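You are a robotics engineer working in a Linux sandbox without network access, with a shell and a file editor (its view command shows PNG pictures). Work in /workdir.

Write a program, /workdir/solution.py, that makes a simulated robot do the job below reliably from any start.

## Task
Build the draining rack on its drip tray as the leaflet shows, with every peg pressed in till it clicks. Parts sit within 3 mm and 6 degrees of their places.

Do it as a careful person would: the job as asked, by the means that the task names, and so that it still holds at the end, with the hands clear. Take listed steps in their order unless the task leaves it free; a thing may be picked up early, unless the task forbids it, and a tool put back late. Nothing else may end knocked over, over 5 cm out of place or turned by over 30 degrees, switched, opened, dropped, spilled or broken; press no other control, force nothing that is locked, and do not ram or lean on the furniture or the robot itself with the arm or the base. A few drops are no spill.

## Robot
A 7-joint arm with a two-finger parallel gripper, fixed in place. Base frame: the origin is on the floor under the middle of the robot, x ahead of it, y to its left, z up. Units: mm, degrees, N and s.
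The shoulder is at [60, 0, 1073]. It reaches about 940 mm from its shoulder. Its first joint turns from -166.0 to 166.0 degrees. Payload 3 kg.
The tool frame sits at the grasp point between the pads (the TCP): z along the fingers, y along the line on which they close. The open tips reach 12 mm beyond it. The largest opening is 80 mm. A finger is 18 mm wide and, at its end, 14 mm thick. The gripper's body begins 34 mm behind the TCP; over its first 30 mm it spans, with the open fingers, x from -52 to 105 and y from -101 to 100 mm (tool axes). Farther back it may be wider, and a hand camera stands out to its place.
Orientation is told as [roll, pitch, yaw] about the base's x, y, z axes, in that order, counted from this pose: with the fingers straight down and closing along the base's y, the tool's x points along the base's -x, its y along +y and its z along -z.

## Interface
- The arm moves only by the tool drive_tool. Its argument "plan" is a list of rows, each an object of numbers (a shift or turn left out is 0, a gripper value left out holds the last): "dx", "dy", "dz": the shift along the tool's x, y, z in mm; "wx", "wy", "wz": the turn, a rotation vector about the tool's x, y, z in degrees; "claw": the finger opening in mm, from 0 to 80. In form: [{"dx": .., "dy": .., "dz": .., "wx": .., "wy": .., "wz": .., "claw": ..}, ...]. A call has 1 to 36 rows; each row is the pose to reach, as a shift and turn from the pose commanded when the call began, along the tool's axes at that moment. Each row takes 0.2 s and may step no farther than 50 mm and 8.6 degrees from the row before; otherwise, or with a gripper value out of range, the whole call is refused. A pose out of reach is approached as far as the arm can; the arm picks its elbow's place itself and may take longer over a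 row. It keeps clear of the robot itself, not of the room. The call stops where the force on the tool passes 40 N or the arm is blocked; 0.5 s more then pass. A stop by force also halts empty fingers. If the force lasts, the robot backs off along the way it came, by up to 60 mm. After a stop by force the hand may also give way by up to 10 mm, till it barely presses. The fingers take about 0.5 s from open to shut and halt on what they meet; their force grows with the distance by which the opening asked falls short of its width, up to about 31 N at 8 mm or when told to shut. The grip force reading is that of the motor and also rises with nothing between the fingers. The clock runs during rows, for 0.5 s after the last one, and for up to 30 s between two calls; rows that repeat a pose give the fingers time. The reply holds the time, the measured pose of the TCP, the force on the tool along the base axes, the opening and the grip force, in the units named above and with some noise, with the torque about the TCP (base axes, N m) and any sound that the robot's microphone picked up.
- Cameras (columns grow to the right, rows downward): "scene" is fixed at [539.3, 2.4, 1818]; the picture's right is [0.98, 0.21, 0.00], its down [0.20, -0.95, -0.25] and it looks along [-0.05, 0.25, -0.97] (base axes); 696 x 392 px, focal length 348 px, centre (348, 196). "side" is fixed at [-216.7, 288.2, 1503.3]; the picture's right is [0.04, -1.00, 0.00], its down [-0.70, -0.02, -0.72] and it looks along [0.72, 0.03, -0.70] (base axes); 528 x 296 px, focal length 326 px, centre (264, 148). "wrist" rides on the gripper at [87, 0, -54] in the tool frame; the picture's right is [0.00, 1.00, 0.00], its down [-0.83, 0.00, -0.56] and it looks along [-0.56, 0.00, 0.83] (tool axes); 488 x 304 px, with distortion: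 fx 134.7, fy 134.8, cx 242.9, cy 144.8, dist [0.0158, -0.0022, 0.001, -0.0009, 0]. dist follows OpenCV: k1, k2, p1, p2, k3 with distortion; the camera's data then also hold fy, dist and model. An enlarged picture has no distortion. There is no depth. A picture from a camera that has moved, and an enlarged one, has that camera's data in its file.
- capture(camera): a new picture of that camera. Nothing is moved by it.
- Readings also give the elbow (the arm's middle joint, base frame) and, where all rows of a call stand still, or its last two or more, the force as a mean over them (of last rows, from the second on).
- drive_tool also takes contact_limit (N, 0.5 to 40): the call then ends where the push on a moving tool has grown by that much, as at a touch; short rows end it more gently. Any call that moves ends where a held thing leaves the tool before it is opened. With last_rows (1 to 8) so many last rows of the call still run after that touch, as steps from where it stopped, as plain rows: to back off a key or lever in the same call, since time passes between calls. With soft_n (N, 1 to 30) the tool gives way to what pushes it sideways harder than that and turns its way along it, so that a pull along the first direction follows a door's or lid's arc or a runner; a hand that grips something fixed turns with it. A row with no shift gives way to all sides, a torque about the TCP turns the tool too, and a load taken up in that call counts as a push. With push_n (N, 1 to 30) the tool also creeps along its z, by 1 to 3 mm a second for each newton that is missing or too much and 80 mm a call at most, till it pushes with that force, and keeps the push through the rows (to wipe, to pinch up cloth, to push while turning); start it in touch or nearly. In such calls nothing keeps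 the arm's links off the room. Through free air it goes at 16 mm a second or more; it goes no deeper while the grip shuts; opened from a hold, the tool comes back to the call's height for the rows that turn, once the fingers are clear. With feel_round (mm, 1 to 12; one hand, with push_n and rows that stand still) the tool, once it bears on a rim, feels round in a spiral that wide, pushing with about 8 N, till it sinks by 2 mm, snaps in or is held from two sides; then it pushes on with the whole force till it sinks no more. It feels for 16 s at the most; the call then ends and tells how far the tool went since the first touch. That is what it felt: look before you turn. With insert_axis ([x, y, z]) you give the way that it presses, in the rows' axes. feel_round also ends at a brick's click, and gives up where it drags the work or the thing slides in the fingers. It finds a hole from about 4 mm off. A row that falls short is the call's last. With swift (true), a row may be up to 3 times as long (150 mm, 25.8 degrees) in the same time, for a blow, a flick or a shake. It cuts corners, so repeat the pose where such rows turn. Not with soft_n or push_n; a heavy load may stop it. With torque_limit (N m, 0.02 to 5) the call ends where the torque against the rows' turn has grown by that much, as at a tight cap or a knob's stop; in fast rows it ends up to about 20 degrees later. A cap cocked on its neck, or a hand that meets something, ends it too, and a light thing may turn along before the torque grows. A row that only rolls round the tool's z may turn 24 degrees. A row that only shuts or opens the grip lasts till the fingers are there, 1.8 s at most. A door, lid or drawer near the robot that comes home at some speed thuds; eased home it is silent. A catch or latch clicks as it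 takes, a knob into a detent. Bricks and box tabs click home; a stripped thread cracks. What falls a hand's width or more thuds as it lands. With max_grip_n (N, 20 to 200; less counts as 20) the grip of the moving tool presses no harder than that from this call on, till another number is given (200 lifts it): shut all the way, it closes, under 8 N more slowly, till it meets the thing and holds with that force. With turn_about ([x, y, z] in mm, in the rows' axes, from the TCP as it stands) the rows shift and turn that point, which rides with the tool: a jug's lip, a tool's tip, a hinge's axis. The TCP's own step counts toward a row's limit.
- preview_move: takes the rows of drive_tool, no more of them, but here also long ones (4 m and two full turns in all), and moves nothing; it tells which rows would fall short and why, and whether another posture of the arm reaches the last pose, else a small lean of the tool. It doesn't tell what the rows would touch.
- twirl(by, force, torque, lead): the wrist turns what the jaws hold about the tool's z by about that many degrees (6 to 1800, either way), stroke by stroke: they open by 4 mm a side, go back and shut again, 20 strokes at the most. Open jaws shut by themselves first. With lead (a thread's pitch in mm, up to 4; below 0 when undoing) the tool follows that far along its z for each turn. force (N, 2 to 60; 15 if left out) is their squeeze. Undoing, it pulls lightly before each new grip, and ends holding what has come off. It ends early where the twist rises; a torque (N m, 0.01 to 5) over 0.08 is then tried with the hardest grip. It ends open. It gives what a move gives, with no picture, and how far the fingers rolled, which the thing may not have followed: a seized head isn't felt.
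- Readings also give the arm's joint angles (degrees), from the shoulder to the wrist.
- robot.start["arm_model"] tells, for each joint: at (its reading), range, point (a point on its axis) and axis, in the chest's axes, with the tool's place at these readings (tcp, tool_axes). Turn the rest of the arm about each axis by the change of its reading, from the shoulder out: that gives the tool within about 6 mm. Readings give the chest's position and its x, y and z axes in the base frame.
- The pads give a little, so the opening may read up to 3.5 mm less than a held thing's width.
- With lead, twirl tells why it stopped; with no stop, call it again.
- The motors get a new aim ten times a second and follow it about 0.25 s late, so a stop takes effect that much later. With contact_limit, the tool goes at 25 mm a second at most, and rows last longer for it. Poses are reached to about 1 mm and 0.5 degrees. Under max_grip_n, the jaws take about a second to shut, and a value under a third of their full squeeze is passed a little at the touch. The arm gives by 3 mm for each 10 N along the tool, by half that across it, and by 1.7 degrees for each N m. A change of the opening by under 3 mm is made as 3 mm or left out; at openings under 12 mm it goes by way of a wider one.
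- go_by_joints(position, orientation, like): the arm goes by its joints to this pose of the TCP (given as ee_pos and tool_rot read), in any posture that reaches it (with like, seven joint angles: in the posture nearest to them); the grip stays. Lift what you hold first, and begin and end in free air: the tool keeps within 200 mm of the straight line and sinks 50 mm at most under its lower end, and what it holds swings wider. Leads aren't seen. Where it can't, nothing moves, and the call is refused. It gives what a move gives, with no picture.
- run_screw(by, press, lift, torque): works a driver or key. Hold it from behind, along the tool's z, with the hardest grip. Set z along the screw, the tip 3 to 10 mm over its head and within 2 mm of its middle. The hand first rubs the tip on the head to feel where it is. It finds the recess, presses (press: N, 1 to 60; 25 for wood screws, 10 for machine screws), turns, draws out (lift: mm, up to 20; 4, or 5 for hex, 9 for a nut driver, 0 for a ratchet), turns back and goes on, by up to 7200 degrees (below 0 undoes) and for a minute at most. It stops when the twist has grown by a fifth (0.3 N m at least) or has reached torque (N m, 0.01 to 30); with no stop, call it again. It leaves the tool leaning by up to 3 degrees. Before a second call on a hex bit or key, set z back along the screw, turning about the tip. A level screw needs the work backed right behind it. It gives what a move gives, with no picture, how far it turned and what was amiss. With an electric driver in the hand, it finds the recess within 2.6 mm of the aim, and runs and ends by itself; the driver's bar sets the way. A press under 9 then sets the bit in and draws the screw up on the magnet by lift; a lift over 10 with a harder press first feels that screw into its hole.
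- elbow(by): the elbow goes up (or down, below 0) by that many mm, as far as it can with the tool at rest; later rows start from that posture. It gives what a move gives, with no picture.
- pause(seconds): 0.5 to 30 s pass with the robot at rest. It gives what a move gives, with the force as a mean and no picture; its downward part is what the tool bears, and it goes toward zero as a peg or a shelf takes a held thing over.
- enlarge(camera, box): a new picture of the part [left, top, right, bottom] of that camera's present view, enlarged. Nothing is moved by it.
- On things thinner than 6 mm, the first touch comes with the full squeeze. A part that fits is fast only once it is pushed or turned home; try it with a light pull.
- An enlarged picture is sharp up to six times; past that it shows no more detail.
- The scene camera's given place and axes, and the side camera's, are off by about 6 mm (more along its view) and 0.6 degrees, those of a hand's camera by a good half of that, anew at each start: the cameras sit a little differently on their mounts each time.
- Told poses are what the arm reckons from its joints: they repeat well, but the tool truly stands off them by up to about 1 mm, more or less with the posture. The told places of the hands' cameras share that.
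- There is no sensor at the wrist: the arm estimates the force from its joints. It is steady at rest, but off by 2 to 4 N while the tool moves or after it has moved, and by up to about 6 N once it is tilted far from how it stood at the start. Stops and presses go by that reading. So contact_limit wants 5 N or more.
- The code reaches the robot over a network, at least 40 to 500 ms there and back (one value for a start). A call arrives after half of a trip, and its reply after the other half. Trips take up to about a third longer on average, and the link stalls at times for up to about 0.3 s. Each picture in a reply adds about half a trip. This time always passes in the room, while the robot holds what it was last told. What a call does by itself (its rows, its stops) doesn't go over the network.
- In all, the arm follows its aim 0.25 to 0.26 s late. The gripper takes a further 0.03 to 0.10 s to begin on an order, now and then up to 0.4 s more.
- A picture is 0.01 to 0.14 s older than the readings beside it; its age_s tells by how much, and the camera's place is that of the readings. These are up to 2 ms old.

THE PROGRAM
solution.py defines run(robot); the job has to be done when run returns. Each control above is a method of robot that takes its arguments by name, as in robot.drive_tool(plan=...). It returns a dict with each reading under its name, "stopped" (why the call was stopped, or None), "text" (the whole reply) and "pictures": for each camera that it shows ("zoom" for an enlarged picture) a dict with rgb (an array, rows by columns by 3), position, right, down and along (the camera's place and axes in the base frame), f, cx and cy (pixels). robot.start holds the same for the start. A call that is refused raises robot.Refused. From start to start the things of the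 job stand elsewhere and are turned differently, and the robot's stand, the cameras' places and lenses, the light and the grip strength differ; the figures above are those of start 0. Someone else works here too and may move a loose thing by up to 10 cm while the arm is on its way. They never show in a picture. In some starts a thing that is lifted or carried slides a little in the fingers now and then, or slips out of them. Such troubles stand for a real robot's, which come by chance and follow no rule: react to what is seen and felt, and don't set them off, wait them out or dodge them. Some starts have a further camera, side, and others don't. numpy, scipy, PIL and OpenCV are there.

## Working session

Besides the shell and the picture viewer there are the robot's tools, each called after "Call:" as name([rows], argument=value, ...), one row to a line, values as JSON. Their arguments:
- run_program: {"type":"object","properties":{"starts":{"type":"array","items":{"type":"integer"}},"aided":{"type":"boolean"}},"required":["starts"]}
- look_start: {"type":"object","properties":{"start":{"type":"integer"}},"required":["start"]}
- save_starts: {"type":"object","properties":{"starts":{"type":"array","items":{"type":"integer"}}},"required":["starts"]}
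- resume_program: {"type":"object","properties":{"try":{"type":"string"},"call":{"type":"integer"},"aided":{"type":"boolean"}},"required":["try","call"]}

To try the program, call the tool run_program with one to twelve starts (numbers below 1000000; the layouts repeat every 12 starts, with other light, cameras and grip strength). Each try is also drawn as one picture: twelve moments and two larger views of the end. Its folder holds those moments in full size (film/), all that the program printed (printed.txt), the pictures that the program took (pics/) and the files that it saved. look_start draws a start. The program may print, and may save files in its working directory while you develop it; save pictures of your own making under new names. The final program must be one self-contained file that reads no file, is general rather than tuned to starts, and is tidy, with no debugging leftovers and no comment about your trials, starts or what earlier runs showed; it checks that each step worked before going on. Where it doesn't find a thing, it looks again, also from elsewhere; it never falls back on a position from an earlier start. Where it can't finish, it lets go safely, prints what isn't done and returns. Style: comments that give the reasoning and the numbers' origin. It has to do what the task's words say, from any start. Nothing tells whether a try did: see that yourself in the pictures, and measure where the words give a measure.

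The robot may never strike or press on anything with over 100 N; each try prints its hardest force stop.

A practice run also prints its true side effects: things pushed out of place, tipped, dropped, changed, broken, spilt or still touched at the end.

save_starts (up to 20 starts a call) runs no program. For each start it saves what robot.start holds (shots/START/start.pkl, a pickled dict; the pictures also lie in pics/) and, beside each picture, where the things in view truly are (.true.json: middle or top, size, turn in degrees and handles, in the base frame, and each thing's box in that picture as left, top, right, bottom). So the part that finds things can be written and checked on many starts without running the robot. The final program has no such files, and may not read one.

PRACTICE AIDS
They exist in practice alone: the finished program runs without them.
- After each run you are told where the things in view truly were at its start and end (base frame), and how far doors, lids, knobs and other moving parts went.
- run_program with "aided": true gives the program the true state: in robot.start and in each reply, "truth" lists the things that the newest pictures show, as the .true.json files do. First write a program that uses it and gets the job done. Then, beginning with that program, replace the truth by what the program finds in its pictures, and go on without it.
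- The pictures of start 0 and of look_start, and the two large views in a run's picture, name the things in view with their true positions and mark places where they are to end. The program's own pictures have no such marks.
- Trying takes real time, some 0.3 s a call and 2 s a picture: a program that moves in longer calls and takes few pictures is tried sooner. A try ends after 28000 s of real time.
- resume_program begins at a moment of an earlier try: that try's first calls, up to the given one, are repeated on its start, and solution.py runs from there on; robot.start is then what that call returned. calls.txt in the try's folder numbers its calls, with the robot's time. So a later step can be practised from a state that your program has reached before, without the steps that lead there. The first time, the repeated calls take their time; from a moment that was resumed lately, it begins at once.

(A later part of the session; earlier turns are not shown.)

```bash
cd /workdir && wc -l src/*.py dev/tail.py solution.py && ls runs | tail -12
```

```text
   307 src/p1_geometry.py
   147 src/p2_arm.py
   220 src/p3_plan.py
   474 src/p4_vision.py
   509 src/p5_job.py
    93 dev/tail.py
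  1750 solution.py
  3500 total
013_start1200
013_start1202
013_start1205
014_start1205
014_start2402
014_start2403
014_start2404
014_start2406
014_start2407
014_start2409
014_start2411
015_start2403
```

```bash
cd /workdir && cat src/p1_geometry.py src/p2_arm.py
```

```text
"""Builds the draining rack on its drip tray, in the order of the leaflet.

The tray is found in the scene camera; everything else is measured with the wrist camera, by fitting
the outlines of models to enlarged pictures. Each part is looked at afresh before it is taken, again
in the fingers before it goes in, and once more in its place. A part that can't be taken in a way that
also seats it (it lies on its side, or is far off) is first put down in a better pose.

Units are mm, degrees and N. Poses are 4 x 4 matrices in the base frame unless said otherwise.
"""
import itertools
from dataclasses import dataclass
from functools import cached_property

import cv2
import numpy as np
from scipy.linalg import block_diag
from scipy.ndimage import gaussian_filter1d
from scipy.spatial import ConvexHull
from scipy.spatial.transform import Rotation

inv = np.linalg.inv
norm = np.linalg.norm
X, Y, Z = np.eye(3)


class Trouble(Exception):
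    """A step went wrong, but may be tried again."""


# ---------------------------------------------------------------------------------------------- poses

def pose(shift=(0, 0, 0), turn=(0, 0, 0)):
    """The pose, or stack of poses, with this shift and this rotation vector."""
    shift, turn = np.broadcast_arrays(np.asarray(shift, float), np.asarray(turn, float))
    T = np.zeros(shift.shape[:-1] + (4, 4))
    rotation = Rotation.from_rotvec(np.radians(turn).reshape(-1, 3)).as_matrix()
    T[..., :3, :3] = rotation.reshape(shift.shape[:-1] + (3, 3))
    T[..., :3, 3] = shift
    T[..., 3, 3] = 1
    return T


def frame(axes, origin):
    """The pose with these x, y and z axes."""
    T = pose(origin)
    T[:3, :3] = np.transpose(axes)
    return T


def about(axis, angles):
    return pose(turn=np.multiply.outer(angles, axis))


def turn_of(T):
    return Rotation.from_matrix(T[..., :3, :3]).as_rotvec(degrees=True)


def apply(T, points):
    return points @ np.swapaxes(T[..., :3, :3], -1, -2) + T[..., None, :3, 3]


def raised(T, height):
    return pose(np.multiply.outer(height, Z)) @ T


def nudged(T, step):
    """T shifted by step[:3] and turned about its own origin by step[3:], both in the outer axes."""
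    moved = pose(turn=step[..., 3:]) @ T
    moved[..., :3, 3] = T[..., :3, 3] + step[..., :3]
    return moved


def angle(a, b):
    """The angle between unit vectors."""
    return np.degrees(np.arccos(np.clip(np.sum(a * b, -1), -1, 1)))


def swing(a, b):
    """The smallest rotation vector that takes the unit vector a to b."""
    axis = np.cross(a, b)
    return axis / (norm(axis, axis=-1, keepdims=True) + 1e-12) * angle(a, b)[..., None]


DOWN = about(Y, 180)  # the tool at roll, pitch and yaw 0


# --------------------------------------------------------------------------------------------- shapes

def prism(profile, half_width):
    return np.array([(x, y, z) for x, z in profile for y in (-half_width, half_width)], float)


def block(xs, ys, zs):
    return np.array(list(itertools.product(xs, ys, zs)), float)


def lathe(profile, x=0, y=0):
    """A round body from (radius, height) pairs; with 36 sides it is true to 0.4 % of the radius."""
    a = np.radians(np.arange(0, 360, 10))
    return np.vstack([np.c_[x + r * np.cos(a), y + r * np.sin(a), np.full(len(a), z)] for r, z in profile])


class Shape:
    """A body of convex pieces with their colours. Marks are flat outlines on it: (corners, facing, colour)."""

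    def __init__(self, pieces, colours=None, marks=()):
        self.pieces, self.marks = pieces, marks
        self.colours = colours if isinstance(colours, list) else [colours] * len(pieces)
        self.planes = [np.unique(ConvexHull(p).equations.round(6), axis=0) for p in pieces]
        self.skins = {}

    def lowest(self, T):
        return apply(T, np.vstack(self.pieces))[..., 2].min(-1)

    def distance(self, points):
        """About how far the points are outside the body (inside: below 0)."""
        return np.min([(points @ p[:, :3].T + p[:, 3]).max(-1) for p in self.planes], axis=0)

    def skin(self, step):
        """Points all over the surface, about a step apart."""
        if step not in self.skins:
            points = []
            for piece, planes in zip(self.pieces, self.planes):
                ticks = [np.linspace(a, b, int(np.ceil((b - a) / step)) + 1)
                         for a, b in zip(piece.min(0), piece.max(0))]
                grid = np.stack(np.meshgrid(*ticks), -1).reshape(-1, 3)
                gaps = grid @ planes[:, :3].T + planes[:, 3]
                gap, normal = gaps.max(1), planes[gaps.argmax(1), :3]
                points.append((grid - gap[:, None] * normal)[abs(gap) < 0.6 * step])
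            points = np.vstack(points)
            self.skins[step] = points[abs(self.distance(points)) < 0.3]
        return self.skins[step]


# All sizes below were measured by fitting these models to close pictures from many sides.

def notched_bar(half_length, notch, side):
    """The pieces of a 20 x 26 bar with two notches, 21.4 wide and 7 deep, above (side 1) or below."""
    a, b, end = notch - 10.7, notch + 10.7, half_length
    outer = [(b, 6), (b, 11), (b + 2, 13), (end, 13), (end, 6)]
    middle = [(-a, 6), (-a, 11), (2 - a, 13), (a - 2, 13), (a, 11), (a, 6)]
    pieces = [block((-end, end), (-10, 10), (-13, 6)), prism(middle, 10),
              prism(outer, 10), prism(outer, 10) * (-1, 1, 1)]
    return [piece * (1, 1, side) for piece in pieces]


def bar_creases(half_length, notch, side):
    """The outlines of such a bar's flat face and of the three lands opposite, and its long side edges."""
    lands = [(-half_length, -notch - 12.7), (12.7 - notch, notch - 12.7), (notch + 12.7, half_length)]
    faces = [(xs, side) for xs in lands] + [((-half_length, half_length), -side)]
    return ([(block(xs, (-10, 10), (13 * up,)), up * Z, None) for xs, up in faces]
            + [(block(xs, (10 * y,), (13 * up,)), y * Y, None) for xs, up in faces for y in (-1, 1)])


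SEAT_U, NOTCH_V, HOLES = 92, 42.5, (-63, -21, 21, 63)
RING, SOCKETS = (173, 45), ((150, -55), (198, -55))

# Parts have their origin in their middle and z up as they stand in the rack.
BEARER_SHAPE = Shape(notched_bar(80, NOTCH_V, 1), "red wood", bar_creases(80, NOTCH_V, 1))
RAIL_SHAPE = Shape(notched_bar(112, SEAT_U, -1), "pale wood",
                   bar_creases(112, SEAT_U, -1) + [(lathe([(6.3, 13)], x), Z, None) for x in HOLES])
# A peg only clicks with its foot down. The foot has a sharp chamfer; a plate peg's top is rounded.
FOOT = [(4.3, -40), (6, -37.7)]
PEG_SHAPE = Shape([lathe(FOOT + [(6, 37.6), (5.5, 39.1), (4, 40)])], "pale wood",
                  [(lathe([(4.5, 40 * end)]), end * Z, None) for end in (1, -1)])
TALL_PEG_SHAPE = Shape([lathe([(r, z - 25) for r, z in FOOT] + [(6, 40)]),
                        lathe([(6, 40), (8.5, 44), (8.5, 58), (5.8, 65)])],
                       ["pale wood", "green"], [(lathe([(5.8, 65)]), Z, None)])
# The pot's wall mirrors what is round it; only its mouth has a colour of its own.
POT_SHAPE = Shape([lathe([(27.5, -45), (27.5, 45)])], None,
                  [(lathe([(25, 45)]), Z, "dark"), (lathe([(27.5, 45)]), Z, None)])
POT_MOUTH = Shape([lathe([(23, 43), (23, 45)])], "dark")
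DIVIDER_SHAPE = Shape([lathe([(24, -54), (24, -49)]),
                       block((-22, 22), (-1.5, 1.5), (-49, 30)), block((-1.5, 1.5), (-22, 22), (-49, 30)),
                       lathe([(7, 30), (7, 51.6), (4.6, 54)])], "green")
# In the pot all mirrors green, so there only its knob and the tops of its fins are looked for, by brightness.
DIVIDER_TOP = Shape(DIVIDER_SHAPE.pieces[-1:], None,
                    [(apply(about(Z, yaw), block((9, 22), (-1.5, 1.5), (30,))), Z, None) for yaw in range(0, 360, 90)])


def tray_fittings():
    """The green brackets, ring and sockets on the tray."""
    def stop(gap, u, v, yaw):
        profile = [(gap, 0), (gap + 5, 0), (gap + 5, 10), (gap + 2, 10), (gap, 7)]
        return apply(pose((u, v, 0), yaw * Z), prism(profile, 7))

    pieces = [lathe([(32, 0), (32, 11.7)], *RING)]
    pieces += [lathe([(11, 0), (11, 18), (10, 19)], *socket) for socket in SOCKETS]
    for u, side in itertools.product((-SEAT_U, SEAT_U), (-1, 1)):
        pieces += [stop(10.65, u, 68 * side, 0), stop(10.65, u, 68 * side, 180), stop(80.7, u, 0, 90 * side)]
    return Shape(pieces, "green")


# The tray's frame: the origin on its floor under the rack's middle, u (x) toward the ring's end and
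# v (y) toward the ring's side. Tray and peg holder are fixed to one board. Areas are (u range, v range).
FITTINGS = tray_fittings()
TRAY_AREA, RIM_Z = ((-115, 225), (-100, 100)), 7.5
BOARD_AREA, BOARD_Z = ((-375, 485), (-185, 149)), -7
TABLE_Z = -22
HOLDER_U, HOLDER_PLATE_V, HOLDER_TALL_V = (280, 330), (-125, -70, -15, 40), 95
HOLDER = Shape([block((u - 14, u + 14), (-147, 117), (BOARD_Z, BOARD_Z + 20)) for u in HOLDER_U])

# The gripper in the tool frame: body, box on its back, camera, camera stalk and flange.
HAND = Shape([block((-22, 22), (-101, 101), (-100, -34)), block((-52, -20), (-20, 20), (-90, -35)),
              block((68, 108), (-18, 18), (-80, -35)),
              prism([(68, -60), (100, -80), (48, -150), (20, -130)], 12), lathe([(48, -160), (48, -100)])])
FINGER = Shape([block((-9, 9), (0, 14), (-8, 12)),
                np.vstack([block((-9, 9), (0, 14), (-8,)), block((-10, 10), (0, 26), (-20, -36))])])


def both_fingers(points, opening):
    """Points of one finger, given from its pad's face, on both fingers at this opening (or openings)."""
    one = points + np.multiply.outer(opening, Y / 2)[..., None, :]
    return np.concatenate([one, one * (1, -1, 1)], -2)


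# ---------------------------------------------------------------------------------------- kinds of parts

def spread(points, count):
    """So many of the points, each as far as can be from the ones before."""
    chosen, gaps = [], norm(points - points.mean(0), axis=1)
    for _ in range(count):
        chosen.append(points[gaps.argmax()])
        gaps = np.minimum(gaps, norm(points - chosen[-1], axis=1))
    return np.array(chosen)


@dataclass
class Kind:
    name: str
    shape: Shape
    symmetries: np.ndarray  # turns that leave the part the same
    rests: list             # (turn from upright, cost of putting it down so or None) for each way it can lie
    holds: list             # (tool in the part's frame, width between the pads, cost)
    entry: float            # how far below the mouth of its seat it ends
    clicks: bool = False
    is_round: bool = False
    telltale: Shape = None  # what to search for by colour, if not the whole shape

    @cached_property
    def probes(self):
        """For each colour: points where the part shows it, and points 8 mm off the part, where it doesn't."""
        shape, rng, probes = self.telltale or self.shape, np.random.default_rng(0), []
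        for colour in dict.fromkeys(shape.colours):
            on = Shape([p for p, c in zip(shape.pieces, shape.colours) if c == colour]).skin(2)
            off = on + rng.normal(0, 7, on.shape)
            off = off[abs(shape.distance(off) - 8) < 2]
            probes.append((colour, spread(on, 40), spread(off, 40)))
        return probes

    @cached_property
    def grips(self):
        """Holds that keep the part off the hand: poses (hold, symmetry, 4, 4), widths and costs."""
        tools, widths, costs = (np.array(column) for column in zip(*self.holds))
        skin = self.shape.skin(4)
        skin = skin[::max(1, len(skin) // 600)]
        fits = np.array([HAND.distance(apply(inv(tool), skin)).min() > 3 for tool in tools])
        return self.symmetries @ tools[fits, None], widths[fits], costs[fits]


def bar_holds(along):
    """Across either pair of faces, from any side, at several places, leans and depths."""
    holds = []
    for roll, x, sink, lean, flip in itertools.product(
            (0, 90, 180), along, (10, 5, 0, -3, -8), (-60, -45, -30, -15, 0, 15, 30, 45, 60), (0, 180)):
        height, width = (20, 26) if roll == 90 else (26, 20)
        if sink < 0 and (lean or abs(x) > 20):
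            continue  # the very tips of the pads hold a bar only near its middle
        tool = about(X, roll) @ pose((x, 0, height / 2 - sink), lean * Y) @ about(Z, flip) @ DOWN
        holds.append((tool, width, abs(x) / 40 + {10: 0, 5: 0.4, 0: 0.9, -3: 1.4, -8: 6}[sink]))
    return holds


def round_holds(width, heights, spins=(0,), short=0, leans=(*range(0, 60, 10), *range(60, 181, 15))):
    """Across a round part, at (height, cost) pairs along it, at leans from its axis, so far short of that axis."""
    return [(about(Z, spin) @ pose((side * short, 0, z), side * lean * Y) @ DOWN, width, cost)
            for (z, cost), spin, lean, side in itertools.product(heights, spins, leans, (1, -1))
            if side == 1 or lean % 180]


def tip_holds(width, heights, axis_height):
    """For a thin part that lies on the bench: the finger tips, 18 wide and 12 long, stay 0.7 above that."""
    return [hold for lean in (60, 75, 90) for hold in round_holds(
        width, heights, leans=[lean], short=np.dot((9, 12), about(Z, lean)[:2, 0]) + 0.7 - axis_height)]


ANY_TURN, QUARTER_TURNS, HALF_TURNS = (about(Z, np.arange(0, 360, step)) for step in (15, 90, 180))
UPRIGHT, LYING, UPSIDE_DOWN = pose(), about(Y, 90), about(X, 180)
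BAR_RESTS = [(UPRIGHT, 0), (about(X, 90), 0), (UPSIDE_DOWN, None), (about(Y, 90), 1)]

BEARER = Kind("bearer", BEARER_SHAPE, HALF_TURNS, BAR_RESTS, bar_holds((-65, -20, 0, 20, 65)), 10)
RAIL = Kind("rail", RAIL_SHAPE, HALF_TURNS, BAR_RESTS, bar_holds((-72, -42, -20, 0, 20, 42, 72)), 14)
# Deep holds cost least: they keep a part that slides a little.
PEG = Kind("plate peg", PEG_SHAPE, ANY_TURN, [(UPRIGHT, 3), (LYING, 0), (UPSIDE_DOWN, None)],
           round_holds(12, [(12, 0), (20, 1), (30, 2), (0, 2), (-20, 2)])
           + tip_holds(12, [(z, 3) for z in (30, 15, 0, -15, -30)], 6), 15, clicks=True, is_round=True)
TALL_PEG = Kind("tall peg", TALL_PEG_SHAPE, ANY_TURN, [(UPRIGHT, 3), (about(Y, 88.8), 0)],
                round_holds(17, [(46, 0), (52, 0.5)]) + round_holds(12, [(20, 1)])
                + tip_holds(17, [(50, 2)], 8.5) + tip_holds(12, [(15, 3), (-20, 3)], 7),
                19, clicks=True, is_round=True)
POT = Kind("pot", POT_SHAPE, ANY_TURN, [(UPRIGHT, 0), (LYING, 2), (UPSIDE_DOWN, None)],
           round_holds(55, [(20, 0), (28, 0.3), (36, 0.7), (0, 1), (-30, 2)]) + round_holds(55, [(36, 1.5)], short=5)
           + round_holds(55, [(36, 1), (39, 2)], short=3, leans=(35, 45, 55)), 12, is_round=True, telltale=POT_MOUTH)
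# A lying divider rests on its disc and on two fins, with the knob 5.5 degrees down.
DIVIDER = Kind("divider", DIVIDER_SHAPE, QUARTER_TURNS,
               [(UPRIGHT, 0), (about(Y, 95.5) @ about(Z, 45), 0)],
               round_holds(14, [(47, 0)], range(0, 90, 15)), 86)


# ------------------------------------------------------------------------------------------------ arm

class Arm:
    """The robot's controls in terms of poses, and what the arm can reach."""

    def __init__(self, robot):
        self.robot, self.state = robot, robot.start
        model = robot.start["arm_model"]
        chest = frame(robot.start["chest axes"], robot.start["chest position"])
        self.zero, self.limits = np.array(model["at"]), np.array(model["range"])
        self.axes = np.array(model["axis"]) @ chest[:3, :3].T
        self.pivots = apply(chest, np.array(model["point"]))
        self.tool = chest @ frame(model["tool_axes"], model["tcp"])
        self.shoulder = self.pivots[0]
        self.aim = self.pose  # the commanded pose, from which rows count
        self.holding = self.clicked = False

    @property
    def pose(self):
        rotation = Rotation.from_euler("xyz", self.state["tool_rot"], degrees=True)
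        return pose(self.state["ee_pos"], rotation.as_rotvec(degrees=True)) @ DOWN

    @property
    def width(self):
        return self.state["width"]

    @property
    def push(self):
        """How hard the tool presses down."""
        return self.state["wrist_force"][2]

    def bearing(self, points):
        offset = points - self.shoulder
        return np.degrees(np.arctan2(offset[..., 1], offset[..., 0]))

    def forward(self, joints):
        """The tool's poses, and each joint's axis and pivot, for a stack of joint angles."""
        T, axes, pivots = pose(np.zeros((len(joints), 3))), [], []
        for axis, pivot, change in zip(self.axes, self.pivots, (joints - self.zero).T):
            axes.append(T[:, :3, :3] @ axis)
            pivots.append(T[:, :3, :3] @ pivot + T[:, :3, 3])
            T = T @ pose(pivot) @ about(axis, change) @ pose(-pivot)
        return T @ self.tool, np.stack(axes, 1), np.stack(pivots, 1)

    @staticmethod
    def lean_and_yaw(T, near):
        """The tool's turn as a lean from straight down after a yaw, which is taken close to near."""
        lean = swing(-Z, T[..., :3, 2])
        yaw = turn_of(pose(turn=-lean) @ T @ DOWN)[..., 2]
        return lean, near + (yaw - near + 180) % 360 - 180

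    def solve(self, T):
        """Joint angles with the elbow up for a stack of poses, their strain (inf: out of reach), pivots."""
        bearing = self.bearing(T[:, :3, 3] - 250 * T[:, :3, 2])
        middle = self.limits[6].mean()
        joints = np.tile([0.0, 15, 0, 95, 0, 70, 0], (len(T), 1))
        joints[:, 0], joints[:, 6] = bearing, bearing - self.lean_and_yaw(T, bearing - middle)[1]
        mobility = np.array([1, 1, 0.05, 1, 1, 1, 1])  # the arm itself hardly swings its elbow aside
        for _ in range(14):  # damped Newton steps, in which 300 mm count as much as a radian
            now, axes, pivots = self.forward(joints)
            error = np.c_[(T - now)[:, :3, 3] / 300, np.radians(turn_of(T @ inv(now)))]
            jacobian = np.concatenate([np.cross(axes, now[:, None, :3, 3] - pivots) / 300, axes], 2)
            weighted = jacobian * mobility[:, None]
            normal = np.swapaxes(jacobian, 1, 2) @ weighted + 0.002 * np.eye(6)
            step = np.degrees(weighted @ np.linalg.solve(normal, error[..., None]))[..., 0]
            joints += step * np.minimum(1, 25 / (abs(step).max(1, keepdims=True) + 1e-9))
        joints[:, 6] = middle + (joints[:, 6] - middle + 180) % 360 - 180
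        limits = self.limits.copy()
        limits[3, 0] = 24  # about here the arm is stretched straight
        spare = np.minimum(joints - limits[:, 0], limits[:, 1] - joints).min(1)
        reached = (norm(error, axis=1) < 0.005) & (spare > 10)
        return joints, np.where(reached, np.maximum(0, 30 - spare) / 10, np.inf), pivots

    def eased(self, poses):
        """Of poses in the order of liking, the first that is easy to reach, else the first within reach."""
        strain = self.solve(poses)[1]
        return poses[np.argmax((strain < 1.5) * 1 + np.isfinite(strain))]

    def path(self, goal, stride=45, turn=8):
        """Poses on the straight way to the goal, a row apart. The wrist turns the way its range allows."""
        start = self.aim
        here, there = self.state["joint angles"], self.solve(goal[None])[0][0]
        lean0, yaw0 = self.lean_and_yaw(start, here[0] + here[2] - here[6])
        small = norm(turn_of(goal @ inv(start))) < 10
        lean1, yaw1 = self.lean_and_yaw(goal, yaw0 if small else there[0] + there[2] - there[6])
        shift = (goal - start)[:3, 3]
        rows = int(max(norm(shift) / stride, (abs(yaw1 - yaw0) + norm(lean1 - lean0)) / turn)) + 1
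        t = np.linspace(0, 1, rows + 1)[1:, None]
        yaws = about(Z, yaw0 + t[:, 0] * (yaw1 - yaw0))
        return pose(start[:3, 3] + t * shift, lean0 + t * (lean1 - lean0)) @ yaws @ DOWN

    def listen(self, reply):
        heard = [line for line in reply["text"].splitlines() if line.startswith("heard")]
        self.clicked |= any(word in line for line in heard for word in ("snap", "click"))
        return reply

    def drive(self, steps, claw=None, **options):
        """One call with rows given as poses in the tool's frame."""
        rows = [dict(zip(("dx", "dy", "dz", "wx", "wy", "wz"), map(float, (*step[:3, 3], *turn_of(step)))))
                for step in steps]
        if claw is not None:
            rows = [dict(row, claw=float(claw)) for row in rows]
        self.state = self.listen(self.robot.drive_tool(plan=rows, **options))
        way, self.aim = self.aim[:3, :3] @ steps[-1][:3, 3], self.aim @ steps[-1]
        lag = np.r_[(self.pose - self.aim)[:3, 3], turn_of(self.pose @ inv(self.aim))]
        if self.state["stopped"] and "contact_limit" in options:  # the command stays on its line
            self.aim = pose(way * (lag[:3] @ way) / (way @ way)) @ self.aim
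        elif self.state["stopped"] or "push_n" in options:
            self.aim = self.pose
        elif abs(self.push) < 6:
            # The arm moves in steps of about 1 mm and 0.5 degrees, so chasing a small lag only rocks it.
            self.aim = nudged(self.aim, lag * (1 if norm(lag) > 3 else 0.2))
        if self.holding and self.width < 6:  # the thinnest part is 12 wide
            self.holding = False
            raise Trouble("it slipped out of the fingers")

    def go(self, goal, claw=None):
        """Goes straight through free air; a held part is spared jolts."""
        poses = self.path(goal, 30, 6) if self.holding else self.path(goal)
        # 20 rows turn by less than 180 degrees, so their rotation vectors can't be mistaken.
        for part in np.array_split(poses, -(-len(poses) // 20)):
            self.drive(inv(self.aim) @ part, claw)
            if self.state["stopped"] or norm((self.pose - part[-1])[:3, 3]) > 40:
                raise Trouble("the arm did not get there")

    def settle(self, goal):
        """Goes to a pose that has to be met as well as the arm can."""
        for _ in range(4):
            self.go(goal)
            left = inv(self.pose) @ goal
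            if norm(left[:3, 3]) < 1.3 and norm(turn_of(left)) < 0.8:
                return
        if norm(left[:3, 3]) > 2.5 or norm(turn_of(left)) > 2:
            raise Trouble("the arm did not get there")

    def slide(self, shift, limit=None, stride=10):
        """A slow straight move, which ends at a touch of limit N. Tells whether it touched."""
        rows = min(36, int(norm(shift) / stride) + 1)
        steps = np.linspace(0, 1, rows + 1)[1:, None] * (self.aim[:3, :3].T @ shift)
        self.drive(pose(steps), **({"contact_limit": limit} if limit else {}))
        return bool(self.state["stopped"])

    def grip(self, opening):
        self.holding = False
        self.drive([pose()] * 2, opening)
```

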